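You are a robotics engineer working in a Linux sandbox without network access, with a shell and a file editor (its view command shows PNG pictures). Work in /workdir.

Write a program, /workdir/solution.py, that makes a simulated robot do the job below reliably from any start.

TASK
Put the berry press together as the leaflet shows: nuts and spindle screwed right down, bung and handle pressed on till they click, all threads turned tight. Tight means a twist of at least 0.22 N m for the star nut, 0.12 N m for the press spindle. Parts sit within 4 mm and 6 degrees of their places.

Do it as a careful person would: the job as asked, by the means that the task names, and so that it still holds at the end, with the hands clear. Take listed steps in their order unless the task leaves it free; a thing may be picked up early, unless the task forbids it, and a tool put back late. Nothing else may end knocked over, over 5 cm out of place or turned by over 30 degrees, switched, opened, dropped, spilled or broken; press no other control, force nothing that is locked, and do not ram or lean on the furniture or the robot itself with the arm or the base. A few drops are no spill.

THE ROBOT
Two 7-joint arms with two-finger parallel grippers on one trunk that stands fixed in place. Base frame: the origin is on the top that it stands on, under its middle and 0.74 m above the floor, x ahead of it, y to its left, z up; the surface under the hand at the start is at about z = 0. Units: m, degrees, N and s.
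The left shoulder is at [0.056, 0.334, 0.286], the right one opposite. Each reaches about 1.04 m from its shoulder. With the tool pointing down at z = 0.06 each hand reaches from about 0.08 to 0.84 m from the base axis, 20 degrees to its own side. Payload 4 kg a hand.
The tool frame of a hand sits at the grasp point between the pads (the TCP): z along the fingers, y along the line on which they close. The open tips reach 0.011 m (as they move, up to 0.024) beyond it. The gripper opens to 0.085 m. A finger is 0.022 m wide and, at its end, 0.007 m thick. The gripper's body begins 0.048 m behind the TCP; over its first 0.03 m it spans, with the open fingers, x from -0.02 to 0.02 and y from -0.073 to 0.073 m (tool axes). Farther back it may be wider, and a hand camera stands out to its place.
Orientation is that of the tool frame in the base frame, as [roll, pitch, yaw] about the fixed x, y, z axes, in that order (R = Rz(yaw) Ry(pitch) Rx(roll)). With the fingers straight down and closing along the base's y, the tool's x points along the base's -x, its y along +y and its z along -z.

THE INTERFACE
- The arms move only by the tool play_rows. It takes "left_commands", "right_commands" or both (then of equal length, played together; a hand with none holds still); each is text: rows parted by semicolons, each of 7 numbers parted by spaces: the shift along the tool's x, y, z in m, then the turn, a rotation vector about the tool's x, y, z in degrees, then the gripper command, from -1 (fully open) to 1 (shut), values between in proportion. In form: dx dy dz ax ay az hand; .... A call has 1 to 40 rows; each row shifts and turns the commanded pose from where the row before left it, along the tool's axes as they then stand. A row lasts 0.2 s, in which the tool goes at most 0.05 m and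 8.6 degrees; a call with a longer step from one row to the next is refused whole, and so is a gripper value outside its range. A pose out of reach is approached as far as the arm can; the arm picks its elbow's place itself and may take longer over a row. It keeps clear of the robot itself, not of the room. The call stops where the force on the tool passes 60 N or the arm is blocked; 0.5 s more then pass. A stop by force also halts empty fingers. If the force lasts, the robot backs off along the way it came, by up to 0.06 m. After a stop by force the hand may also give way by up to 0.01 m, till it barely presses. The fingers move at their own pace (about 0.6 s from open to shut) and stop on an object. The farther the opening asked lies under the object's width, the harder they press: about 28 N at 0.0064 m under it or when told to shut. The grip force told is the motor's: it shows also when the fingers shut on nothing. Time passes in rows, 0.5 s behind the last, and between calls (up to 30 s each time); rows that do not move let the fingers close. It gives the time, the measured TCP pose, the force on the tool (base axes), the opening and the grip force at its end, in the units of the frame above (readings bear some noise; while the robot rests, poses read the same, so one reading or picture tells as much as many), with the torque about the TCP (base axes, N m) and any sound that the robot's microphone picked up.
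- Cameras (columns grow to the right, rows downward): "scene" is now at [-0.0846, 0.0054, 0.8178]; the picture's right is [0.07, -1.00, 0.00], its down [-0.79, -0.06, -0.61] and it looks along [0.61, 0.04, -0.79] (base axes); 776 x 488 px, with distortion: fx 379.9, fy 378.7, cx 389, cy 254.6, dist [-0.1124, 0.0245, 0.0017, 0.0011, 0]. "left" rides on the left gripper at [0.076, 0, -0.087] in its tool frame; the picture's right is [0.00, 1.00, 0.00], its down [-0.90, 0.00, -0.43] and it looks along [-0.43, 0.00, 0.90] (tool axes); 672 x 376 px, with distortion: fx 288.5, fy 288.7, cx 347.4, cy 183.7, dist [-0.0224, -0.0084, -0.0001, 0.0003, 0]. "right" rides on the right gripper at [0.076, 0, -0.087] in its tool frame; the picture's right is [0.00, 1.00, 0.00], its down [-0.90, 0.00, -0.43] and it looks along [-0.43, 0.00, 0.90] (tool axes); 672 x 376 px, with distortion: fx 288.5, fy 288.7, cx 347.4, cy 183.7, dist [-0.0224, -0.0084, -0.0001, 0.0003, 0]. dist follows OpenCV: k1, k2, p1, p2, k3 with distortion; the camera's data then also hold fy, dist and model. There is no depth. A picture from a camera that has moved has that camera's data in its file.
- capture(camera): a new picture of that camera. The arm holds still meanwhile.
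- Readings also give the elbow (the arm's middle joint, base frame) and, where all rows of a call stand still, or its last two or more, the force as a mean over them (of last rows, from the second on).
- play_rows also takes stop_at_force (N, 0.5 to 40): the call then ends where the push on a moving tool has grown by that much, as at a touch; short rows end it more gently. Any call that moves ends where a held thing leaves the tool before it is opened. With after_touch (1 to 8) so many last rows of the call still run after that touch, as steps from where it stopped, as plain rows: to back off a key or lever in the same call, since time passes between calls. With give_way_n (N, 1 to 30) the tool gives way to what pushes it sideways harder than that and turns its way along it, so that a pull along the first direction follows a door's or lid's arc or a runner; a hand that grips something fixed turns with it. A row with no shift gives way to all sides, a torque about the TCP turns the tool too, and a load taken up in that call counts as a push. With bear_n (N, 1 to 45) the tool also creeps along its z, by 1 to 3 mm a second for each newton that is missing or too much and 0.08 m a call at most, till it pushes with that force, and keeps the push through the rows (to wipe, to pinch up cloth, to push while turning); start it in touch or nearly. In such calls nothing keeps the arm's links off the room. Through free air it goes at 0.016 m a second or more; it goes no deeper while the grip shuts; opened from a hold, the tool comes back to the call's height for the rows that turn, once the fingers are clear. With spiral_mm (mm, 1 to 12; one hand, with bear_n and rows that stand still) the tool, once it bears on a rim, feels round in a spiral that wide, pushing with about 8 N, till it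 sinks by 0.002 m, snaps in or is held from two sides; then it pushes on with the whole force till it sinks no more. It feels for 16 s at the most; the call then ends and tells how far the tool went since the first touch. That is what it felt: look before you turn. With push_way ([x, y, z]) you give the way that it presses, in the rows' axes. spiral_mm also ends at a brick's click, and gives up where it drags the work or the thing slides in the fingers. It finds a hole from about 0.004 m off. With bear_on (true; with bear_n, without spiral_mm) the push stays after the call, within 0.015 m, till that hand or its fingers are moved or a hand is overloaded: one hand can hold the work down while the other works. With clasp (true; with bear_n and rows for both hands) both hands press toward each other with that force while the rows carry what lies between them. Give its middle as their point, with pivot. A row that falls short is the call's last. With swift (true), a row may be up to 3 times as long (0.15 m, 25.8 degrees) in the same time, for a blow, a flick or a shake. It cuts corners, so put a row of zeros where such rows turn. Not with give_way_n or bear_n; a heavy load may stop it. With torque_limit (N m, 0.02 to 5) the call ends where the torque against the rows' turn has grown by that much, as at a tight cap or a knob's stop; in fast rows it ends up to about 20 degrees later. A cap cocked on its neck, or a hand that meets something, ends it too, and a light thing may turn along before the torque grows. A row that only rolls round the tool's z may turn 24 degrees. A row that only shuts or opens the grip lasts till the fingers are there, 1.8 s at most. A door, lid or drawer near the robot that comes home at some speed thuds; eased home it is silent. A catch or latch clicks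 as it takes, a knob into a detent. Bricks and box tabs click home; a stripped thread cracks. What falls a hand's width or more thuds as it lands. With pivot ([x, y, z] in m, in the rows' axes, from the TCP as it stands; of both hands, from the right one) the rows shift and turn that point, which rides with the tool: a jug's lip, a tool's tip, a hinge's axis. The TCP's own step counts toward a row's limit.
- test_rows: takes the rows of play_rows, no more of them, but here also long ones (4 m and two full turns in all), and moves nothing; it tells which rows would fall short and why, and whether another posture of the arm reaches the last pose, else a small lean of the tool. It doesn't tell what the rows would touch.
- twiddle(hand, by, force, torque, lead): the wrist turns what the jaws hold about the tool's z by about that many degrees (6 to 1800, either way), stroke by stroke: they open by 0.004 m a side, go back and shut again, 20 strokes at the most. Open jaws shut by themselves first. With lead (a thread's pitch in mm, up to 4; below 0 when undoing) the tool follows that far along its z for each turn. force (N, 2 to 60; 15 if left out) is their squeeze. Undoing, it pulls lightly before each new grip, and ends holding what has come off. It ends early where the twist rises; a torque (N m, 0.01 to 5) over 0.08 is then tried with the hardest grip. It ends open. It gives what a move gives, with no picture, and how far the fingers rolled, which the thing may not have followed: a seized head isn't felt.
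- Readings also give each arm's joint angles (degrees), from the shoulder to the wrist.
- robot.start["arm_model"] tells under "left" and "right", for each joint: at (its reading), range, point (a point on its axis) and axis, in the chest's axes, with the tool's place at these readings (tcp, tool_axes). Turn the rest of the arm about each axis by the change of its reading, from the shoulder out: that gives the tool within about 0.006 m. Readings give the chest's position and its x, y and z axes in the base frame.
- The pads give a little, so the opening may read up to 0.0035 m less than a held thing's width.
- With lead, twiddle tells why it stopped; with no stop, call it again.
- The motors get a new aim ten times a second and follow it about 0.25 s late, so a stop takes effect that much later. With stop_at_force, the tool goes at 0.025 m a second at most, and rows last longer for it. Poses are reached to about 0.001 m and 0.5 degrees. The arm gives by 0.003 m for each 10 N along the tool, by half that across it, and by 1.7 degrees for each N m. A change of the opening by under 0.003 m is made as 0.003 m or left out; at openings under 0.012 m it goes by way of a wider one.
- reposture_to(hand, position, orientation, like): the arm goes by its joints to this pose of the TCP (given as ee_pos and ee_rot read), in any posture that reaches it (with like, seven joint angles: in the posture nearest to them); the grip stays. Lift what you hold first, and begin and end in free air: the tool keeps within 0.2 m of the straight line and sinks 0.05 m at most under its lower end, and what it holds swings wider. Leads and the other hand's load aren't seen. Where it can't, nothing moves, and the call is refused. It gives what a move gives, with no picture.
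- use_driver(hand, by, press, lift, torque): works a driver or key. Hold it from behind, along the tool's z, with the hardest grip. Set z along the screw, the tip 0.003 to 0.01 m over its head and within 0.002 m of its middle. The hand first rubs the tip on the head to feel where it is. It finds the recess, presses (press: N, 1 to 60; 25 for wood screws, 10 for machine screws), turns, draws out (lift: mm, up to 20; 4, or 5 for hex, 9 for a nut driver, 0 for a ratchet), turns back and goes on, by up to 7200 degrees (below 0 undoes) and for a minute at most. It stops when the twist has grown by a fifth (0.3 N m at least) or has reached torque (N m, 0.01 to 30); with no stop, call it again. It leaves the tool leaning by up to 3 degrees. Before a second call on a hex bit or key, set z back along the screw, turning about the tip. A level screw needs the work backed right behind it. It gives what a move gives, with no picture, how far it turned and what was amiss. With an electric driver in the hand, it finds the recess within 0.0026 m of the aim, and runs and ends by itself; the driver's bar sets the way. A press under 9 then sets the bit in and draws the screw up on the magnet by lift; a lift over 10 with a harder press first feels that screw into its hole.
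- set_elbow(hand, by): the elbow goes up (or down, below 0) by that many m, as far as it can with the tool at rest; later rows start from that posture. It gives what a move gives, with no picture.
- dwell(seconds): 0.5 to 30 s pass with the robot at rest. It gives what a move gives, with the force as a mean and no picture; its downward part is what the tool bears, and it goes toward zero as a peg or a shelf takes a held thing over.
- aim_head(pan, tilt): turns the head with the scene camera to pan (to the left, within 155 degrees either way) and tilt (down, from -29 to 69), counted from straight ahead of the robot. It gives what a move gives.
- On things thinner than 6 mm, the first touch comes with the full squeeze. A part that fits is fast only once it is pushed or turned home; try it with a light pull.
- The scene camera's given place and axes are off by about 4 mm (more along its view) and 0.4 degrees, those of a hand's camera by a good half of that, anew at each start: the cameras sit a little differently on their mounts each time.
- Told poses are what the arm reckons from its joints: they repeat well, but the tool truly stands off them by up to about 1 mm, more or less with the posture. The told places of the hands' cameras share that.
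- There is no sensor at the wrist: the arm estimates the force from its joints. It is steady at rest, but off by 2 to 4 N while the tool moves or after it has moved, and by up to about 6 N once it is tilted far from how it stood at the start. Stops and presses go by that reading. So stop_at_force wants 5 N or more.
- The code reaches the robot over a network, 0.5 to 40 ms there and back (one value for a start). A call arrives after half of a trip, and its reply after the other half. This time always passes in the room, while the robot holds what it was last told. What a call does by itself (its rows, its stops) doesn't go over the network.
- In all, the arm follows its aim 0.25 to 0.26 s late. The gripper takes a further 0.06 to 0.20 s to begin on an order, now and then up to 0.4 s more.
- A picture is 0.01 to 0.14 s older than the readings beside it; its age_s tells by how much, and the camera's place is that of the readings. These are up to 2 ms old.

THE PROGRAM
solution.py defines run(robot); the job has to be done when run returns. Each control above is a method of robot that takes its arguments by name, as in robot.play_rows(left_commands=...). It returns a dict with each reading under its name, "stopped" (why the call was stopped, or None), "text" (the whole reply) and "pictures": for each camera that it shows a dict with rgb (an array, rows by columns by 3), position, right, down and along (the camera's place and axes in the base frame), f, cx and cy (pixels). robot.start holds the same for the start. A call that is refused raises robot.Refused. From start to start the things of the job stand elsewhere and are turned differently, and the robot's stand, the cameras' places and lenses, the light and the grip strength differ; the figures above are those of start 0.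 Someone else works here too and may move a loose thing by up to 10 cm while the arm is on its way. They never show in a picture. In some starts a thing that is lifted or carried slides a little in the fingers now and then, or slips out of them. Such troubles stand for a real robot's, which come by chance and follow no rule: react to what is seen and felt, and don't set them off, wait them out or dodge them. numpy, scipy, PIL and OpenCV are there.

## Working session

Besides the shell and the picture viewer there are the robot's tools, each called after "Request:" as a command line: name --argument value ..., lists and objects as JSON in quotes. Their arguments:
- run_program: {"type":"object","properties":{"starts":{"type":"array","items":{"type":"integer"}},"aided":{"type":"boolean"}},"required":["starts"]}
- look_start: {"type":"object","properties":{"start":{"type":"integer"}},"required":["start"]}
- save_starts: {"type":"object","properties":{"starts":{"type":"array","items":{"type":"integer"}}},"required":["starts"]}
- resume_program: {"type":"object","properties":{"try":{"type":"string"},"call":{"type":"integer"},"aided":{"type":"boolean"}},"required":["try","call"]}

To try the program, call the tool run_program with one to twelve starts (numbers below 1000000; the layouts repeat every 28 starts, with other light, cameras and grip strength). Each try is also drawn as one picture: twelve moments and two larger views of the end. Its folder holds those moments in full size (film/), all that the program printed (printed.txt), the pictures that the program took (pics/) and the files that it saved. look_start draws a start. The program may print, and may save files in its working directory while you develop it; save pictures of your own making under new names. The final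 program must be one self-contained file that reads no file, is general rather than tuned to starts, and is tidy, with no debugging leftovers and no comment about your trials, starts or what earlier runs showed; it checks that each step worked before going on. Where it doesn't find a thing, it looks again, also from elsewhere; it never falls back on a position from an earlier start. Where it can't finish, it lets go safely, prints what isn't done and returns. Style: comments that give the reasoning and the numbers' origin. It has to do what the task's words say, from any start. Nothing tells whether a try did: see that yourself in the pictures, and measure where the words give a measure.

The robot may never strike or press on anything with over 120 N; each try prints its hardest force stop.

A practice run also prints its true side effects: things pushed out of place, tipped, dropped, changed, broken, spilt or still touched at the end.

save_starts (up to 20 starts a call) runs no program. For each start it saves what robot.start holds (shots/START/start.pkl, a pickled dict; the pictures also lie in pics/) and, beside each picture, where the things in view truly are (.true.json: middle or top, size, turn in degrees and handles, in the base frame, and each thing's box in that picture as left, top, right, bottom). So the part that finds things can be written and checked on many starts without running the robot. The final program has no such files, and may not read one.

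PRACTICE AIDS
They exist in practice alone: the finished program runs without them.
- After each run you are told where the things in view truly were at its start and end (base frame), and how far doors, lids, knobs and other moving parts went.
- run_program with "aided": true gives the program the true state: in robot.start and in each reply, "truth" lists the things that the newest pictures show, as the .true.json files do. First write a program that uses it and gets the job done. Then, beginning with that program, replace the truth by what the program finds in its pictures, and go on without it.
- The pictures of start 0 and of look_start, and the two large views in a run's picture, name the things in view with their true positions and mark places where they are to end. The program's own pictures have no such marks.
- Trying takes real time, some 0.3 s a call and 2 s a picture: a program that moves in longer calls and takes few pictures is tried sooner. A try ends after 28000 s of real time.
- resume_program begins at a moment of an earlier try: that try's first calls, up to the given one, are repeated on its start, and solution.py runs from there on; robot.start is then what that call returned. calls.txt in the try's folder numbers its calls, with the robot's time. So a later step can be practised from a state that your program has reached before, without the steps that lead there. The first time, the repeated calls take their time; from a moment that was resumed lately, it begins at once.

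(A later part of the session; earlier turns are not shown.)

View /workdir/runs/037_start375/film.png

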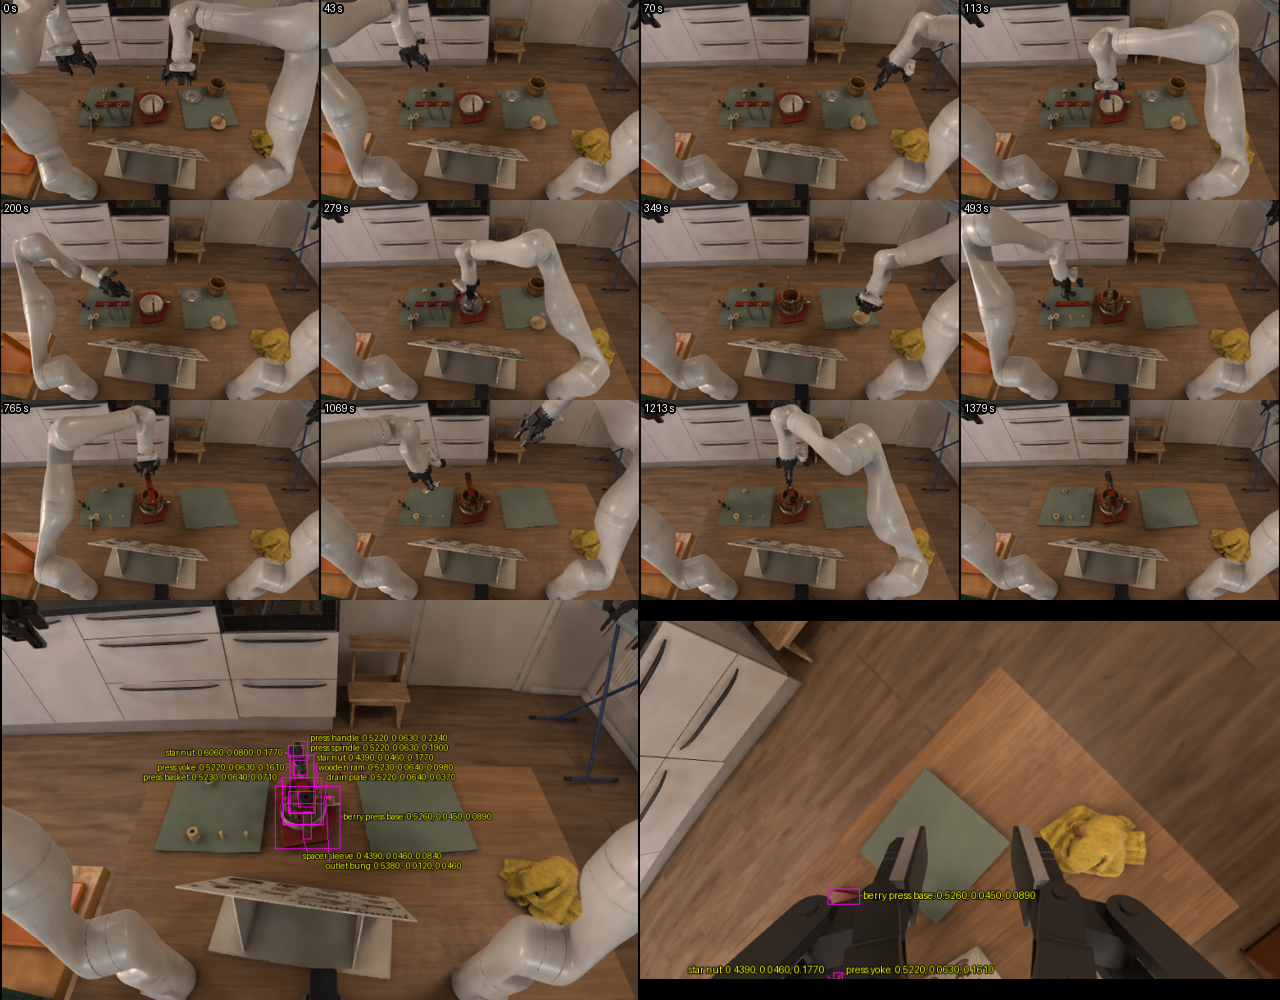

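```bash
cd /workdir; cp -r src dev/src_037; cat src/s1_geometry.py src/s3_arm.py; tail -18 src/s2_parts.py
```

```text
"""Puts the berry press together, in the order of its leaflet.

Every thing has a small solid model. The hand cameras place the models by their edges and colours;
grips, handovers and arm paths are then planned against those models. Each step is checked by feel
(depth, snap, twist) and by a picture, and is tried again if it has failed.
Lengths are metres and angles degrees, except in the models, which are written in millimetres.
"""
import collections
import contextlib
import copy
import functools
import itertools
import math

import cv2
import numpy as np
from scipy.sparse.csgraph import dijkstra
from scipy.spatial.transform import Rotation

MM = 0.001
X, Y, Z = EYE = np.eye(3)


# ---------------------------------------------------------------------------------------------------
# Geometry. A pose is a 4 x 4 matrix; most helpers also take stacks of them.

def norm(v):
    return np.linalg.norm(v, axis=-1)


def unit(v):
    v = np.asarray(v, float)
    return v / np.maximum(norm(v), 1e-12)[..., None]


def turn(axis, degrees):
    """Rotation matrices about one unit axis (Rodrigues' formula)."""
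    a, K = np.radians(degrees)[..., None, None], np.cross(EYE, axis)
    return EYE + np.sin(a) * K + (1 - np.cos(a)) * (K @ K)


def pose(R=EYE, p=(0, 0, 0)):
    R, p = np.asarray(R, float), np.asarray(p, float)
    T = np.zeros(np.broadcast_shapes(R.shape[:-2], p.shape[:-1]) + (4, 4))
    T[..., :3, :3], T[..., :3, 3], T[..., 3, 3] = R, p, 1
    return T


def inverse(T):
    back = np.swapaxes(T[..., :3, :3], -1, -2)
    return pose(back, -(back @ T[..., :3, 3:])[..., 0])


def apply(T, points):
    return points @ np.swapaxes(T[..., :3, :3], -1, -2) + T[..., None, :3, 3]


def shifted(T, by):
    return pose(p=by) @ T


def nudge(v):
    """The pose of a shift v[:3] and a rotation vector v[3:] in radians."""
    return pose(Rotation.from_rotvec(v[3:]).as_matrix(), v[:3])


def angle(a, b):
    return np.degrees(np.arccos(np.clip((unit(a) * unit(b)).sum(-1), -1, 1)))


def swing(a, b):
    """The smallest rotation that takes direction a to direction b."""
    axis = np.cross(a, b)
    return turn(unit(axis if norm(axis) > 1e-9 else np.cross(a, (0.6, 0.8, 0))), angle(a, b))


def between(A, B, shares):
    """Poses on the straight line from A to B."""
    way = Rotation.from_matrix(A[:3, :3].T @ B[:3, :3]).as_rotvec()
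    return pose(A[:3, :3] @ Rotation.from_rotvec(np.outer(shares, way)).as_matrix(),
                A[:3, 3] + np.outer(shares, B[:3, 3] - A[:3, 3]))


def ring(count):
    a = np.linspace(0, 2 * np.pi, count, endpoint=False)
    return np.c_[np.cos(a), np.sin(a), np.zeros(count)]


def box(x0, x1, y0, y1):
    return [(x0, y0), (x1, y0), (x1, y1), (x0, y1)]


def bounds(points):
    columns = points.reshape(-1, 3).T.copy()
    return columns.min(1), columns.max(1)


class Solid:
    """A cone frustum (radius r, or r to r1) or a prism (outline), from z0 to z1, in mm.

    It may have a round bore; `at` and `axes` place it in its thing. `rims` and `sides` say which of
    its edges show in a picture, and `colour` names its paint (None: bare steel, which mirrors).
    """

    def __init__(self, z0, z1, r=None, r1=None, outline=None, bore=0, at=(0, 0, 0), axes=EYE,
                 rims=(0, 1), sides=True, colour=None):
        self.z, self.bore, self.T = np.array([z0, z1]) * MM, bore * MM, pose(axes, np.array(at) * MM)
        self.rims, self.sides, self.colour, self.round = rims, sides, colour, outline is None
        if self.round:
            self.r = np.array([r, r1 or r]) * MM
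        else:
            self.corners = np.c_[outline, np.zeros(len(outline))] * MM
            self.normals = unit(np.cross(np.roll(self.corners, -1, 0) - self.corners, Z))
            self.normals *= np.sign((self.corners[0] - self.corners.mean(0)) @ self.normals[0])
            self.offsets = (self.normals @ self.corners.T).max(1)  # for distances, hollows are filled in

    def moved(self, T):
        solid = copy.copy(self)
        solid.T = T @ self.T
        return solid

    def distance(self, points):
        """Signed distance of points from the surface, below 0 inside."""
        p = (points - self.T[:3, 3]) @ self.T[:3, :3]
        z, radius = p[..., 2], np.hypot(p[..., 0], p[..., 1])
        if self.round:
            side = radius - np.interp(z, self.z, self.r)
        else:
            side = np.max([p @ normal - offset for normal, offset in zip(self.normals, self.offsets)], 0)
        if self.bore:
            side = np.maximum(side, self.bore - radius)
        end = np.maximum(self.z[0] - z, z - self.z[1])
        return np.where((side > 0) & (end > 0), np.hypot(side, end), np.maximum(side, end))

    @staticmethod
    def line(a, b, step):
        count = max(1, round(norm(b - a) / step))
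        return a + np.outer((np.arange(count) + 0.5) / count, b - a), np.tile(unit(b - a), (count, 1))

    @staticmethod
    def circle(r, z, step):
        spokes = ring(max(12, round(2 * np.pi * r / step)))
        return spokes * r + z * Z, np.cross(Z, spokes)

    def rim(self, z, step):
        if self.round:
            return [self.circle(np.interp(z, self.z, self.r), z, step)]
        corners = self.corners + z * Z
        return [self.line(a, b, step) for a, b in zip(corners, np.roll(corners, -1, 0))]

    def edges(self, eye, step):
        """Points on the rims and on the contour as seen from `eye`, and the edges' directions there."""
        found = [(np.zeros((0, 3)), np.zeros((0, 3)))]
        for z in self.z[list(self.rims)]:
            found += self.rim(z, step) + ([self.circle(self.bore, z, step)] if self.bore else [])
        eye = (eye - self.T[:3, 3]) @ self.T[:3, :3] * (1, 1, 0)
        if self.sides and self.round and norm(eye) > 1.2 * self.r[0]:
            grazing = math.degrees(math.acos(self.r[0] / norm(eye)))
            for spoke in turn(Z, (-grazing, grazing)) @ unit(eye):
                found.append(self.line(*(np.outer(self.r, spoke) + np.outer(self.z, Z)), step))
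        elif self.sides and not self.round:
            facing = self.normals @ eye > self.offsets
            for corner in self.corners[facing != np.roll(facing, 1)]:
                found.append(self.line(*(corner + np.outer(self.z, Z)), step))
        points, directions = map(np.concatenate, zip(*found))
        return apply(self.T, points), directions @ self.T[:3, :3].T

    def surface(self, step):
        """Points about `step` apart all over the outside, and in a bore that a finger can enter."""
        layers = []
        for z in np.linspace(*self.z, math.ceil(np.ptp(self.z) / step) + 1):
            layers += [points for points, _ in self.rim(z, step)] + ([] if self.round else [self.corners + z * Z])
            layers += [self.circle(self.bore, z, step)[0]] if self.bore > 0.02 else []
        low, high = bounds(np.concatenate(layers))
        spans = (np.linspace(a, b, math.ceil((b - a) / step) + 1)[1:-1] for a, b in zip(low[:2], high[:2]))
        ends = apply(self.T, np.array(list(itertools.product(*spans, self.z))).reshape(-1, 3))
        return np.r_[apply(self.T, np.concatenate(layers)), ends[self.distance(ends) < 1e-6]]


class Shape:
    """A union of solids. `step` (mm) is the spacing of its edge points; if it is `dark`, the inner ones hardly show."""

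    def __init__(self, solids, step=2, dark=False):
        self.solids, self.step, self.dark = solids, step * MM, dark
        surfaces = [solid.surface(max(0.006, 2 * self.step)) for solid in solids]
        self.points, self.bounds = np.concatenate(surfaces), [bounds(points) for points in surfaces]
        self.low, self.high = bounds(self.points)
        self.middle, self.size = (self.low + self.high) / 2, norm(self.high - self.low)

    def distance(self, points, far=1.0):
        """Signed distance of points from the shape; those beyond `far` just get that value."""
        within = np.abs(points - self.middle) < self.high - self.middle + far
        near = within[..., 0] & within[..., 1] & within[..., 2]
        result = np.full(near.shape, far)
        if near.any():
            points = points[near]
            low, high = bounds(points)
            result[near] = np.min([result[near]] + [solid.distance(points) for solid, (a, b) in zip(self.solids, self.bounds)
                                                    if min(*(high - a), *(b - low)) > -far], 0)
        return result

    def hides(self, points, eye, margin=-0.2 * MM):
        """Whether the shape, grown by `margin`, stands between points and the eye. Rays are probed for 0.4 m."""
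        reach = np.r_[0, np.geomspace(1, 40, 20), 47:400:7] * MM
        reach = np.minimum(reach, norm(eye - points)[:, None] - 0.045)  # the camera's own housing doesn't count
        rays = points[:, None] + unit(eye - points)[:, None] * reach[..., None]
        return (self.distance(rays, 2 * abs(margin)) < margin).any(1)

    def edges(self, eye):
        """The edge points that show from `eye`, and the edges' directions there."""
        points, directions = map(np.concatenate, zip(*[s.edges(eye, self.step) for s in self.solids]))
        shown = ~self.hides(points, eye)
        if self.dark:  # only every third point is kept of those that have the thing itself behind them
            shown &= ~self.hides(points, 2 * points - eye) | (np.arange(len(points)) % 3 == 0)
        return points[shown], directions[shown]


# ---------------------------------------------------------------------------------------------------
# The robot's own shape and kinematics.

OPEN = 0.085
SPARE = 0.011  # the fingers open this much wider than a part
DOWN = np.diag([-1.0, 1.0, -1.0])  # fingers straight down, camera looking along the base's x
# The hand camera's nominal mount, as the task gives it: 25.5 degrees off the fingers' direction.
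MOUNT = pose(turn(Y, -25.47) @ turn(Z, 90), (0.0757, 0, -0.0867))


def tip(gap):
    """How far the finger tips reach past the TCP: they swing on 57 mm links, 11 mm open to 24 mm shut."""
    return math.sqrt(0.057 ** 2 - (gap / 2 - 0.0055) ** 2) - 0.033


@functools.lru_cache(None)
def gripper(gap_mm):
    """The hand at an opening, in the tool frame: (the two fingers, all that is behind them)."""
    half, end = gap_mm / 2, tip(gap_mm * MM) / MM
    knuckle = np.interp(gap_mm, (0, 85), (62, 69)), np.interp(gap_mm, (0, 85), (-64, -87))
    pad = [(half, end), (half + 7, end), (half + 7, end - 37.5), (half, end - 37.5)]
    finger = box(half + 7, half + 14, end - 45, end - 6)
    links = [(half + 3, end - 39), (half + 15, end - 35), (half + 32, end - 47), knuckle, (38, -93), (5, -80)]
    fingers = [Solid(-11, 11, outline=np.multiply(o, (s, 1)), axes=ACROSS) for o in (pad, finger) for s in (1, -1)]
    body = [Solid(-19.5, 19.5, outline=np.multiply(links, (s, 1)), axes=ACROSS) for s in (1, -1)]
    body += [Solid(-70, -48, outline=box(-20, 20, -20, 20)), Solid(-140, -70, 40), Solid(-260, -140, 47),
             Solid(-105, -70, outline=box(40, 94, -16, 16)),  # the camera
             Solid(-115, -80, outline=box(-60, -35, -17, 17)), Solid(-170, -140, outline=box(30, 75, -47, 47))]
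    return Shape(fingers, 2), Shape(body, 6)


def hand_at(gap):
    return gripper(round(min(max(gap, 0), OPEN) / MM))


class Arm:
    """Kinematics of one 7-joint arm, for stacks of postures."""

    RADIUS = 0.06  # of the links at their thickest, the joints

    def __init__(self, start, side):
        model, chest = start["arm_model"][side], np.array(start["chest position"])
        self.at, self.range = np.array(model["at"]), np.array(model["range"])
        self.pivots, self.axes = np.array(model["point"]) + chest, unit(model["axis"])
        self.tool = pose(Rotation.from_matrix(np.array(model["tool_axes"]).T).as_matrix(), model["tcp"] + chest)
        # With all joints at 0 the arm stands straight up: that gives its lengths and each joint's sense.
        places, tools, axes = (v[0] for v in self.forward(np.zeros((1, 7))))
        self.shoulder = np.r_[places[0, :2], places[1, 2]]
        self.upper, self.fore, self.hand = np.diff(np.r_[places[1::2, 2], tools[2, 3]])
        self.sense = np.sign([axis @ way for axis, way in zip(axes, (Z, Y, Z, Y, Z, Y, Z))])
        self.upright, self.outward = tools[:3, :3], np.sign(self.shoulder[1])

    def forward(self, q):
        """The joints' places, the tool's pose and the joints' axes."""
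        T, places, axes = np.tile(np.eye(4), (len(q), 1, 1)), [], []
        for pivot, axis, change in zip(self.pivots, self.axes, (q - self.at).T):
            places.append(T[:, :3, :3] @ pivot + T[:, :3, 3])
            axes.append(T[:, :3, :3] @ axis)
            R = turn(axis, change)
            T = T @ pose(R, pivot - R @ pivot)
        return np.stack(places, 1), T @ self.tool, np.stack(axes, 1)

    def ideal(self, T, swivel, flip):
        """Joint angles of an arm without sideways offsets. Swivel 0 is elbow up, above 0 it goes outward."""
        wrist = T[:, :3, 3] - self.hand * T[:, :3, 2] - self.shoulder
        span, way = norm(wrist), unit(wrist)
        bend = np.degrees(np.arccos(np.clip(
            (span ** 2 - self.upper ** 2 - self.fore ** 2) / (2 * self.upper * self.fore), -1, 1)))
        along = np.minimum((self.upper ** 2 - self.fore ** 2 + span ** 2) / (2 * span), self.upper - 1e-6)
        up, a = unit(Z - way * way[:, 2:]), np.radians(swivel)[:, None]
        elbow = along[:, None] * way + np.sqrt(self.upper ** 2 - along ** 2)[:, None] * (
            np.cos(a) * up + np.sin(a) * np.cross(up, way) * self.outward)

        def bearing(v):
            return np.degrees(np.arctan2(v[:, 1], v[:, 0]))

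        pan, lift = bearing(elbow), angle(elbow, Z)
        R = turn(Z, pan) @ turn(Y, lift)
        roll = bearing(np.einsum("nji,nj->ni", R, wrist - elbow))
        W = np.swapaxes(R @ turn(Z, roll) @ turn(Y, bend), 1, 2) @ T[:, :3, :3] @ self.upright.T
        return np.c_[pan, lift, roll, bend, bearing(W[:, :, 2] * flip[:, None]), angle(W[:, :, 2], Z) * flip,
                     bearing(W[:, 2] * (-1, 1, 1) * flip[:, None])] * self.sense

    def solve(self, T, swivel, flip):
        """Joint angles for poses. A second pass makes up for the real links' offsets of a few mm."""
        miss = T[:, :3, 3] - self.forward(self.ideal(T, swivel, flip))[1][:, :3, 3]
        return self.ideal(shifted(T, miss), swivel, flip)

    def strain(self, q):
        """A cost that grows near the joints' ends and the stretched elbow; infinite within 8 degrees of them."""
        room = np.minimum(q - self.range[:, 0], self.range[:, 1] - q)
        return np.where(room.min(-1) < 8, np.inf, (np.maximum(0, 35 - room) ** 2).sum(-1) / 10)

    def postures(self, T):
        """For each pose a choice of postures, and a cost of each that favours a high elbow and a bent wrist."""
        swivel = np.array([-15, 5, 25, 45, 65])
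        q = self.solve(np.repeat(T, 5, 0), np.tile(swivel, len(T)), np.ones(5 * len(T))).reshape(len(T), 5, 7)
        return q, self.strain(q) + 1.5 * np.abs(swivel - 10) + 4 * np.maximum(0, 25 - np.abs(q[..., 5]))

    def follow(self, q, T):
        """The postures at poses T if the arm goes there from posture q with its elbow kept as it is."""
        _, elbow, wrist = self.forward(q[None])[0][0, 1::2] - self.shoulder
        way = unit(wrist)
        up = unit(Z - way * way[2])
        swivel = math.degrees(math.atan2(elbow @ np.cross(up, way) * self.outward, elbow @ up))
        return self.solve(T, np.full(len(T), swivel), np.full(len(T), np.sign(q[5] * self.sense[5])))

    def spine(self, q):
        """Points along the upper arm (but for the shoulder, which stays where it is), the forearm and the wrist."""
        shoulder, elbow, wrist, flange = np.moveaxis(self.forward(q)[0][:, (1, 3, 5, 6), None], 1, 0)
        share = np.linspace(0.125, 1, 8)[:, None]
        return np.concatenate([shoulder + share[2:] * (elbow - shoulder), elbow + share * (wrist - elbow),
                               wrist + share[2:6:2] * (flange - wrist)], 1)
             *(Solid(0, 15.6, 5.5, at=(side * ROD / MM, 0, 0), sides=False) for side in (1, -1))],  # the holes' rims
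            HALF_TURN, rests=(0, 90, 180), grain=5, step=3, colour="red", clear=0.68,
            holds=[Hold((-45, 0, 8), (45, 0, 8), Y, 30), Hold((20, 0, 8), (60, 0, 8), Z, 16)])
# The jaws stop at 32 mm on a nut's six lobes and at 37 mm between them, as they would on a plain hexagon.
STAR = ring(36)[:, :2] * (17.25 - 1.25 * np.cos(np.radians(60 * np.arange(36))))[:, None]
NUT = Kind([Solid(0, 8, 10, bore=4.3, colour="grey"), Solid(8, 22, outline=STAR, bore=4.1, colour="grey")],
           turn(Z, np.arange(0, 360, 60)), rests=(0, 52, 90, 180), step=1.5, colour="grey", clear=0.47, dark=True,
           feels=[Solid(0, 8, 10), Solid(8, 22, outline=18.4 * ring(6)[:, :2])],
           holds=[upright(8, 22, 32), Hold((-8, 0, 11), (8, 0, 11), Z, 22), Hold((0, 0, 8), (0, 0, 22), X, 37, 25)])
SPINDLE = Kind([Solid(0, 60, 5.5, colour="grey"), Solid(60, 76, 14.4, colour="grey"), Solid(76, 92, 4.6, colour="grey")],
               ROUND, rests=(82, 0), step=1.5, colour="grey", clear=0.32, holds=[upright(60, 76, 29), upright(8, 58, 12)])
HANDLE = Kind([Solid(0, 14, 11.7, bore=5.2, rims=(0,), colour="grey"), Solid(14, 24, 11.7, rims=(1,), colour="grey"),
               *(Solid(a, b, r, at=(0, 0, 14), axes=ACROSS, rims=rims, colour="grey")
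                 for a, b, r, rims in ((-38, 38, 4.8, ()), (-52, -38, 7.7, (0, 1)), (38, 52, 7.7, (0, 1))))],
              HALF_TURN, rests=(0, 180, 90, 45, 135), grain=4, step=1.5, colour="grey", clear=0.43, dark=True,
              holds=[*(Hold((0, 0, 8), (0, 0, 24), way, 24) for way in turn(Z, (0, -25, 25)) @ Y),
                     Hold((0, 0, 0), (0, 0, 8), X, 24),
                     *(Hold((38, 0, 14), (52, 0, 14), way, 16) for way in turn(X, range(0, 180, 10)) @ Y)])
```

```bash
cd /workdir; cat src/s4_vision.py src/s6_find.py
```

```text
# ---------------------------------------------------------------------------------------------------
# Seeing.

# Paints as (ln R/G, ln B/G), which doesn't change with the brightness. Glare turns red into pink.
PAINTS = {"green": [(0.0, -0.2)], "grey": [(0.11, -0.11), (0.18, -0.16)],
          "wood": [(0.24, -0.36), (0.38, -0.46), (0.5, -0.6)], "red": [(0.33, -0.1), (0.6, -0.13), (1.0, -0.2)],
          "yellow": [(0.33, -0.9), (0.37, -1.3)]}
FINGER_PAINT = 0.154, -0.147  # in the same light


def sample(image, uv):
    """The image's values at pixel places, interpolated; 0 outside."""
    places = uv.reshape(-1, 2).astype(np.float32)
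    rows = np.resize(places, (len(places) // 1024 + 1, 1024, 2))  # remap takes no more than 32767 rows
    values = cv2.remap(image, rows, None, cv2.INTER_LINEAR)
    return values.reshape((-1,) + image.shape[2:])[:len(places)].reshape(uv.shape[:-1] + image.shape[2:])


class View:
    """One picture, freed of its lens distortion, and where it was taken."""

    def __init__(self, picture, hand=None):
        # cx and cy count from the first pixel's corner, OpenCV from its middle.
        self.K = np.array([[picture["f"], 0, picture["cx"] - 0.5], [0, picture["fy"], picture["cy"] - 0.5], [0, 0, 1]])
        size = picture["rgb"].shape[1::-1]
        maps = cv2.initUndistortRectifyMap(self.K, np.array(picture["dist"], float), None, self.K, size, cv2.CV_32FC1)
        self.rgb = cv2.remap(picture["rgb"], *maps, cv2.INTER_CUBIC, borderMode=cv2.BORDER_REPLICATE)
        self.hand, self.own, self.cache = hand, [], {}
        self.free = np.zeros(size[::-1], np.uint8)  # the pixels that aren't taken up by the hand itself
        self.free[2:-2, 2:-2] = 1
        if hand is None:
            axes = Rotation.from_matrix(np.c_[picture["right"], picture["down"], picture["along"]])
            self.tool = pose(axes.as_matrix(), picture["position"])
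            return
        self.tool = hand.T
        self.own = hand.shapes()
        for solid in (s for shape, _ in self.own for s in shape.solids):
            local = apply(inverse(hand.mount), solid.surface(0.02))
            if local[:, 2].min() > 0.01:
                cv2.fillConvexPoly(self.free, cv2.convexHull(self.pixels(local).astype(np.int32)), 0)
        self.free = cv2.erode(self.free, np.ones((5, 5), np.uint8))

    @property
    def T(self):
        return self.tool @ self.hand.mount if self.hand else self.tool

    def pixels(self, local):
        """Where points given in the camera's frame show."""
        return local[..., :2] / np.maximum(local[..., 2:], 1e-3) * self.K.diagonal()[:2] + self.K[:2, 2]

    def project(self, points):
        return self.pixels(apply(inverse(self.T), points))

    def across(self, local, directions):
        """Unit vectors in the picture at right angles to edges given in the camera's frame."""
        return unit(self.pixels(local + 1e-4 * directions) - self.pixels(local))[..., ::-1] * (-1, 1)

    def cached(self, key, make):
        if key not in self.cache:
            self.cache[key] = make()
        return self.cache[key]

    @property
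    def tone(self):
        """The picture with its shadows lifted a little, since the fingers and several parts are black."""
        return self.cached("tone", lambda: cv2.GaussianBlur(255 * (self.rgb / np.float32(255)) ** 0.7, (0, 0), 0.6))

    def grain(self, blur):
        """Per pixel (cos 2a, sin 2a, free) of the gradient's direction a, fading to 0 where there is no edge."""
        def make():
            dx, dy = (cv2.Sobel(self.tone, cv2.CV_32F, *order) / 8 for order in ((1, 0), (0, 1)))
            xx, yy, xy = (cv2.GaussianBlur((a * b).sum(2), (0, 0), blur) for a, b in ((dx, dx), (dy, dy), (dx, dy)))
            total = xx + yy + 25 / math.sqrt(blur)  # the picture's noise gives about a fifth of this
            return np.dstack([(xx - yy) / total, 2 * xy / total, np.ones_like(xx)]) * self.free[..., None]
        return self.cached(("grain", blur), make)

    def paint(self, colour):
        """Per pixel, how likely it has that paint."""
        def make():
            logs = np.log(cv2.GaussianBlur(self.rgb.astype(np.float32), (0, 0), 0.8) + 2)
            hues = logs[..., ::2] - logs[..., 1:2]
            if self.hand:  # the fingers show the colour cast; as they also mirror what is near, they count only in part
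                fingers = hues[8:-8, 8:-8][self.free[8:-8, 8:-8] == 0]
                hues = hues - 0.6 * np.clip(np.median(fingers, 0) - FINGER_PAINT, -0.14, 0.14).astype(np.float32)
            u, v = hues[..., 0], hues[..., 1]
            odds = {name: sum(((u - a) ** 2 + (v - b) ** 2 + 0.004) ** -3 for a, b in shades)
                    for name, shades in PAINTS.items()}
            return odds[colour] / sum(odds.values()) * self.free
        return self.cached(colour, make)

    def nearest_edges(self, uv, across, reach):
        """For each place, how far along `across` the likeliest edge lies (px), and a weight for it."""
        offsets = np.arange(-2 * reach - 2, 2 * reach + 3) / 2
        along = across[:, ::-1] * (-1, 1)
        strips = (uv[:, None, None] + across[:, None, None] * offsets[:, None, None]
                  + along[:, None, None] * np.array([-1.5, -0.5, 0.5, 1.5])[:, None])
        profile = sample(self.tone, strips).mean(2)
        slope = norm(profile[:, 2:] - profile[:, :-2])
        before, here, after = slope[:, :-2], slope[:, 1:-1], slope[:, 2:]
        merit = (here >= before) * (here > after) * here / (here + 15) * np.exp(-0.5 * (offsets[2:-2] / (0.6 * reach)) ** 2)
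        best = np.arange(len(uv)), merit.argmax(1)
        before, here, after = before[best], here[best], after[best]
        vertex = np.clip(0.25 * (before - after) / np.minimum(before - 2 * here + after, -1e-6), -0.25, 0.25)
        return offsets[2:-2][best[1]] + vertex, (merit[best] > 0) * here ** 2 / (here ** 2 + 100)

    def edges(self, shape, T, others=()):
        """The edges of a shape at pose T that this picture shows, in the shape's frame."""
        points, directions = shape.edges(apply(inverse(T), self.T[:3, 3])[0])
        uv = self.project(apply(T, points))
        shown, own = ((uv > 6) & (uv < np.subtract(self.free.shape[::-1], 7))).all(1), self.own
        if norm(apply(T, shape.middle)[0] - self.tool[:3, 3]) > shape.size / 2 + 0.03:  # it lies beyond the fingers
            shown, own = shown & (sample(self.free, uv) > 0), []
        for other, at in [*own, *others]:
            local = inverse(at)
            shown[shown] = ~other.hides(apply(local @ T, points[shown]), apply(local, self.T[:3, 3])[0], 1.0 * MM)
        return points[shown], directions[shown]


def align(sights, spread, start=np.zeros(6), reaches=(6, 4, 3, 2, 2)):
    """The small shift and turn (see nudge) that lays model edges on those of the pictures.

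    A sight is (view, A, points, directions), where A takes the nudged points into the camera's frame.
    `spread` is the error expected beforehand in each of the six. Edges are sought ever closer (`reaches`, px).
    """
    v = np.array(start, float)
    for reach in reaches:
        rows, wanted, weights = [np.zeros((0, 6))], [[]], [[]]
        for view, A, points, directions in (s for s in sights if len(s[2])):
            moved = apply(nudge(v), points)
            local = apply(A, moved)
            uv, across = view.pixels(local), view.across(local, directions @ (A @ nudge(v))[:3, :3].T)
            offset, weight = view.nearest_edges(uv, across, reach)
            pull = across * view.K.diagonal()[:2] / local[:, 2:]
            pull = np.c_[pull, -(pull * local[:, :2]).sum(1) / local[:, 2]] @ A[:3, :3]
            rows.append(np.c_[pull, np.cross(moved - v[:3], pull)])
            wanted.append(offset)
            weights.append(weight / max(4, len(weight) / 40))  # the points of an edge share their errors
        J, wanted, weights = map(np.concatenate, (rows, wanted, weights))
        change = np.zeros(6)
        for scale in (1.0, 0.4, 0.3, 0.3):  # Cauchy weights leave out stray edges
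            w = weights / (1 + ((wanted - J @ change) / (scale * reach)) ** 2)
            change = np.linalg.solve(J.T * w @ J + np.diag(spread ** -2.0), J.T * w @ wanted - v / spread ** 2)
        v += change
    return v


def spread_of(shift_mm, turn_degrees):
    return np.r_[np.broadcast_to(shift_mm, 3) * MM, np.radians(np.broadcast_to(turn_degrees, 3))]


def refine(shape, T, views, spread, others=(), reaches=(6, 4, 3, 2, 2), frame=None):
    """The pose near T that fits the pictures best. `spread` counts in `frame`, else level about the shape's middle."""
    frame = pose(p=apply(T, shape.middle)[0]) if frame is None else frame
    inner, sights = inverse(frame) @ T, []
    for view in views:
        points, directions = view.edges(shape, T, others)
        sights.append((view, inverse(view.T) @ frame, apply(inner, points), directions @ inner[:3, :3].T))
    return frame @ nudge(align(sights, spread, reaches=reaches)) @ inner


def agreement(grain, across):
    """1 where the picture has an edge that runs as the model's does, 0 on plain or cluttered ground."""
    return grain[..., 0] * (across[..., 0] ** 2 - across[..., 1] ** 2) + grain[..., 1] * 2 * across.prod(-1)


def balance(offsets, across):
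    """Weights for edge points that favour rare directions, so that one long straight edge proves little."""
    outward = across * np.sign((offsets * across).sum(1))[:, None]
    crowd = np.exp(8 * (outward @ outward.T - 1)).sum(1) ** -0.7
    return crowd / crowd.mean()


def paint_factor(kind, T, views):
    """For poses T, 1 where most of the thing's body shows its paint, down to 0.2 where none does."""
    if not kind.colour:
        return np.ones(T.shape[:-2])
    places = [view.project(apply(T, kind.painted)) for view in views]
    painted = sum(sample(view.paint(kind.colour), uv).sum(-1) for view, uv in zip(views, places))
    seen = sum(sample(view.free, uv).sum(-1) for view, uv in zip(views, places))
    return np.minimum(1, 0.2 + 1.3 * (painted + 1) / (seen + 2))


def support(thing, T, views, others=(), least=0):
    """How well the pictures bear out a thing at pose T: about 1 where it is, and under 0.5 elsewhere.

    If fewer than `least` edge points are in sight, the missing ones count against it.
    """
    total, counts = 0.0, []
    for view in views:
        points, directions = view.edges(thing.shape, T, others)
        counts.append(len(points))
        if len(points):
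            A = inverse(view.T) @ T
            local = apply(A, points)
            uv, across = view.pixels(local), view.across(local, directions @ A[:3, :3].T)
            offset, _ = view.nearest_edges(uv, across, 2)
            found = agreement(sample(view.grain(0.8), uv + across * offset[:, None]), across) / (1 + (offset / 1.2) ** 4)
            total += found @ balance(uv - uv.mean(0), across)
    count = max(sum(counts), 1.6 * max(counts) * (len(views) > 1), least) + 20  # one picture out of several proves less
    return total / count * paint_factor(thing.kind, T, views) / thing.kind.clear


# Directions spread evenly over the sphere, about 13 degrees apart, for which outlines are kept.
_height = np.linspace(-0.996, 0.996, 240)
BEARINGS = np.einsum("nij,nj->ni", turn(Z, 137.508 * np.arange(240)), np.outer(np.sqrt(1 - _height ** 2), X) + np.outer(_height, Z))


@functools.lru_cache(None)
def outline(kind, bearing):
    """48 of the edge points that show from one of the BEARINGS, with their directions."""
    shape, way = kind.shape, BEARINGS[bearing]
    edges = np.stack(shape.edges(shape.middle + way * max(0.35, 2 * shape.size)))
    share = balance(edges[0] - shape.middle, unit(np.cross(edges[1], way))).cumsum()
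    return edges[:, np.searchsorted(share, (np.arange(48) + 0.5) / 48 * share[-1])]


def candidates(kind, views, spots, attitudes, count):
    """The poses, some mm or a turn apart, whose outline fits the pictures best with the thing on one of `spots`."""
    shape, found = kind.shape, []
    cells = np.floor(spots[:, :2] / max(0.06, 8 * kind.grain))
    for cell in np.unique(cells, axis=0):
        here = spots[(cells == cell).all(1)]
        total, seen = 0, 20.0 * len(views)  # so that what shows in few of the pictures counts for less
        for view in views:
            A = inverse(view.T) @ shifted(attitudes, here.mean(0))
            bearings = (inverse(A)[:, :3, 3] - shape.middle) @ BEARINGS.T
            points, directions = np.stack([outline(kind, b) for b in bearings.argmax(1)], 1)
            local = apply(A, points)
            across = view.across(local, directions @ np.swapaxes(A[:, :3, :3], 1, 2))
            moves = (here - here.mean(0)) @ view.T[:3, :3]
            blur = round(0.45 * kind.grain * view.K[0, 0] / norm(local.mean((0, 1))))
            grain = sample(view.grain(min(max(blur, 1), 5)), view.pixels(local + moves[:, None, None]))
            total, seen = total + agreement(grain, across).sum(-1), seen + grain[..., 2].sum(-1)
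        scores = total / seen
        i, j = np.unravel_index(np.argsort(-scores, axis=None)[:300], scores.shape)
        poses = shifted(attitudes[j], here[i])
        found += zip(scores[i, j] * paint_factor(kind, poses, views), poses)
    kept = []
    for score, T in sorted(found, key=lambda f: -f[0]):
        if len(kept) < count and all(apart(kind, T, other) > 3 * kind.grain for other in kept):
            kept.append(T)
    return kept


def apart(kind, A, B):
    """How far the thing's corners move between two poses, its symmetries aside."""
    corners = np.array(list(itertools.product(*zip(kind.shape.low, kind.shape.high))))
    return norm(apply(A @ kind.symmetries, corners) - apply(B, corners)).max(1).min()


def pad_edges():
    """The edges of the open pads that their own camera sees, in the tool frame (measured from its pictures)."""
    lines = [((8.9, 43.7, 12), (8.9, 48.7, 12)), ((7.2, 42.7, 12), (-6.8, 42.7, 12)),
             ((-10.6, 42.7, 2), (-10.6, 42.7, -21)), ((11, 44.7, -25.3), (11, 48.7, -25.3)),
             ((11, 49.7, 2), (11, 49.7, -23))]
    found = [Solid.line(*(np.array(ends) * (1, side, 1) * MM), 1.2 * MM) for ends in lines for side in (1, -1)]
    return [np.concatenate(part) for part in zip(*found)]


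def fit_mount(views, things=()):
    """Where a hand's camera truly sits: by the open pads in its pictures, and by things whose places are known."""
    mount, (points, directions) = views[0].hand.mount, pad_edges()
    A, start = inverse(MOUNT), np.zeros(6)
    if things:
        change = inverse(mount) @ MOUNT
        start = np.r_[change[:3, 3], Rotation.from_matrix(change[:3, :3]).as_rotvec()]
    points, directions = apply(A, points), directions @ A[:3, :3].T
    if not things:  # the camera may be some mm off, which is more than the edges lie apart
        shifts = np.mgrid[-5:5.1:0.5, -5:5.1:0.5, -4:4.1:2].reshape(3, -1).T * MM
        uv, across = views[0].pixels(points + shifts[:, None]), views[0].across(points, directions)
        slope = norm(sum(sample(view.tone, uv + across) - sample(view.tone, uv - across) for view in views)) / len(views)
        start[:3] = shifts[(slope / (slope + 20)).sum(1).argmax()]
    sights = [(view, np.eye(4), points, directions) for view in views]
    for view, thing in itertools.product(views, things):
        points, directions = view.edges(thing.shape, thing.T)
        B = A @ inverse(view.tool) @ thing.T
        sights.append((view, np.eye(4), apply(B, points), directions @ B[:3, :3].T))
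    return MOUNT @ inverse(nudge(align(sights, spread_of(2, 0.25), start, (3, 2, 2))))


# ---------------------------------------------------------------------------------------------------
# Finding things.

DOUBTFUL, FOUND, SURE = 0.4, 0.6, 0.8  # levels of support


def spots_for(room, thing, centre, radius, spacing=None):
    """Free places round a point where the thing could lie, at the height of what it would lie on."""
    spacing = spacing or thing.kind.grain
    offsets = np.mgrid[-radius:radius:spacing, -radius:radius:spacing, 0:1].reshape(3, -1).T
    spots = offsets[norm(offsets) < radius] + (centre[0], centre[1], Room.LEVEL)
    spots = spots[room.area.distance(spots) < 0]
    others = room.placed([thing])
    # The big things stand on the table. A part may lie on a board, and later fall on the base's plate or the tub's floor.
    for height in () if thing.shape.size > 0.25 else (0.009,) if room.unknown > 0 else (0.009, 0.017, 0.022):
        probes = spots * (1, 1, 0) + Z * (Room.LEVEL + height - 0.002)
        spots[room.gap(probes, 0.001, others) < 0, 2] = Room.LEVEL + height
    for other in others:  # only a holder has room for a part in its bore
        spots = spots[other.distance(spots + Z * 0.003, 0.01) > (0.008 if other.kind.holds else 0)]
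    return spots


def painted_spots(kind, views, spots):
    """Those of the spots near which some of the thing's paint shows in most of the pictures."""
    if not kind.colour:
        return spots
    paint, seen = 0, 1e-3
    for view in views:
        width = int(0.6 * kind.shape.size * view.K[0, 0] / norm(view.T[:3, 3] - spots.mean(0))) | 1
        uv = view.project(spots + Z * min(kind.shape.high[2] / 2, 0.015))
        free = sample(view.free, uv)
        paint, seen = paint + (sample(cv2.blur(view.paint(kind.colour), (width, width)), uv) > 0.12) * free, seen + free
    return spots[paint / seen > 0.6]


def fit_lying(room, thing, T, views, tilt):
    """(support, pose) of a thing that lies near T, and within about `tilt` degrees of how it does there."""
    others, grain = room.in_sight(thing), thing.kind.grain
    reach = max(round(grain * view.K[0, 0] / norm(view.T[:3, 3] - T[:3, 3])) for view in views)
    spread = spread_of((2 * grain / MM, 2 * grain / MM, 0.4 + tilt / 2), (tilt, tilt, 15))
    T = refine(thing.shape, T, views, spread, others, (reach + 2, reach + 1, 3, 2))
    whole = len(thing.shape.edges(apply(inverse(T), views[0].T[:3, 3])[0])[0])  # a glimpse may be of anything
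    return support(thing, T, views, others, 0.8 * whole) * room.bears(thing, T), T


def search(room, thing, views, centre, radius):
    """(support, pose) of the best place for a thing within `radius` of a point."""
    kind = thing.kind
    spots = painted_spots(kind, views, spots_for(room, thing, centre, radius))
    rough = candidates(kind, views, spots, kind.attitudes, 6)
    fits = [(0.0, None)] + [fit_lying(room, thing, T, views, 0.1) for T in rough]
    for T in rough[:2] if kind.holds else []:
        # A part may lean. That has to fit clearly better to be believed, all the more if nothing is there to lean on.
        leans = np.concatenate([turn(axis, (0, 7, 14, 21)) for axis in ring(12)]) @ T[:3, :3]
        near = np.mgrid[-3:4, -3:4, 0:2].reshape(3, -1).T * (kind.grain, kind.grain, BOARD.shape.high[2])
        near += apply(T, kind.shape.middle)[0] * (1, 1, 0) + Room.LEVEL * Z
        for leaning in candidates(kind, views, near, kind.lying(leans), 2):
            score, leaning = fit_lying(room, thing, leaning, views, 5)
            props = sum(other.distance(apply(leaning, kind.shape.points), 0.01).min() < 0.004 for other in room.placed([thing]))
            fits.append((score - (0.12 if props > 1 else 0.3), leaning))
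    return max(fits, key=lambda fit: fit[0])


def fit_seated(room, part, views):
    """(support, pose) of a part on its way into its seat, or home."""
    seat, others = part.press.T @ part.seat, room.in_sight(part)
    spots = seat[:3, 3] + np.outer(np.arange(0, part.entry + 0.004, 0.002), Z)
    spins = pose(seat[:3, :3] @ (ROUND if len(part.kind.spins) < len(ROUND) else EYE[None]))
    fits = []
    for handicap, T in zip((0, 0.1, 0.1), candidates(part.kind, views, spots[:1], spins, 1) + candidates(part.kind, views, spots, spins, 2)):
        T = refine(part.shape, T, views, spread_of((0.7, 0.7, 1.5), (1, 1, 5)), others, (4, 3, 2, 2))
        fits.append((support(part, T, views, others) - handicap, T))
    return max(fits, key=lambda fit: fit[0])


def track_held(hand, view):
    """The held part's pose in the tool frame, refined by the hand's own picture; None if it seems to have slid.

    One picture tells little of the distance along its line of sight, so that is left as it is.
    """
    part, T, contact = hand.load, hand.T @ hand.hold, (hand.hold @ hand.grip.contact)[:3, 3]
    if part.kind is HANDLE:  # it is round where it is held, so it can roll between the pads
        rolled = T @ hand.grip.contact @ pose(turn(X, range(-14, 15, 2))) @ inverse(hand.grip.contact)
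        best = max(rolled, key=lambda T: support(part, T, [view]))
        T = best if support(part, best, [view]) > support(part, T, [view]) + 0.08 else T
    frame = hand.T @ pose(swing(Z, (contact - MOUNT[:3, 3]) * (1, 0, 1)), contact)
    fitted = refine(part.shape, T, [view], spread_of((1.5, 0.4, 0.15), (0.7, 2, 0.7)), reaches=(7, 4, 3, 2), frame=frame)
    moved = inverse(frame) @ fitted @ inverse(T) @ frame
    steady = support(part, fitted, [view]) > DOUBTFUL and norm(moved[:3, 3]) < 0.0015 and angle(moved[:3, 2], Z) < 4
    return inverse(hand.T) @ fitted if steady else None


def fit_held(hand, views, reach=14):
    """(support, pose in the tool frame) of a part that may have turned between the pads, and slid by `reach` mm.

    Small parts are easily mistaken for turned ones, so the farther a pose is from the known one, the better it has to fit.
    """
    part, T, fingers = hand.load, hand.T @ hand.hold, hand.shapes() + hand.other.shapes()
    frame = T @ hand.grip.contact
    slides = np.mgrid[-reach:reach + 1:2, 0:1, -reach:reach + 1:2].reshape(3, -1).T * MM @ frame[:3, :3].T
    turns = frame @ pose(turn(Y, range(-40, 41, 4))) @ inverse(frame) @ T
    fits = []
    for handicap, freedom, start in zip((0, 0.06, 0.15, 0.15, 0.15), (0.4, 3, 3, 3, 3),
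                                        [T, T] + candidates(part.kind, views, slides, turns, 3)):
        # The pads fix the part along the line on which they close, and hold its axis in their plane.
        spread = spread_of((1.5, 0.4, 1.5), (0.7 * freedom, freedom, 0.3))
        fitted = refine(part.shape, start, views, spread, fingers, (7, 4, 3, 2), start @ hand.grip.contact)
        fits.append((support(part, fitted, views, fingers) - handicap, inverse(hand.T) @ fitted))
    if reach < 40 and max(score for score, _ in fits) < FOUND:  # it may have slid by a pad's whole length
        score, hold = fit_held(hand, views, 40)
        fits.append((score - 0.1, hold))
    return max(fits, key=lambda fit: fit[0])
```

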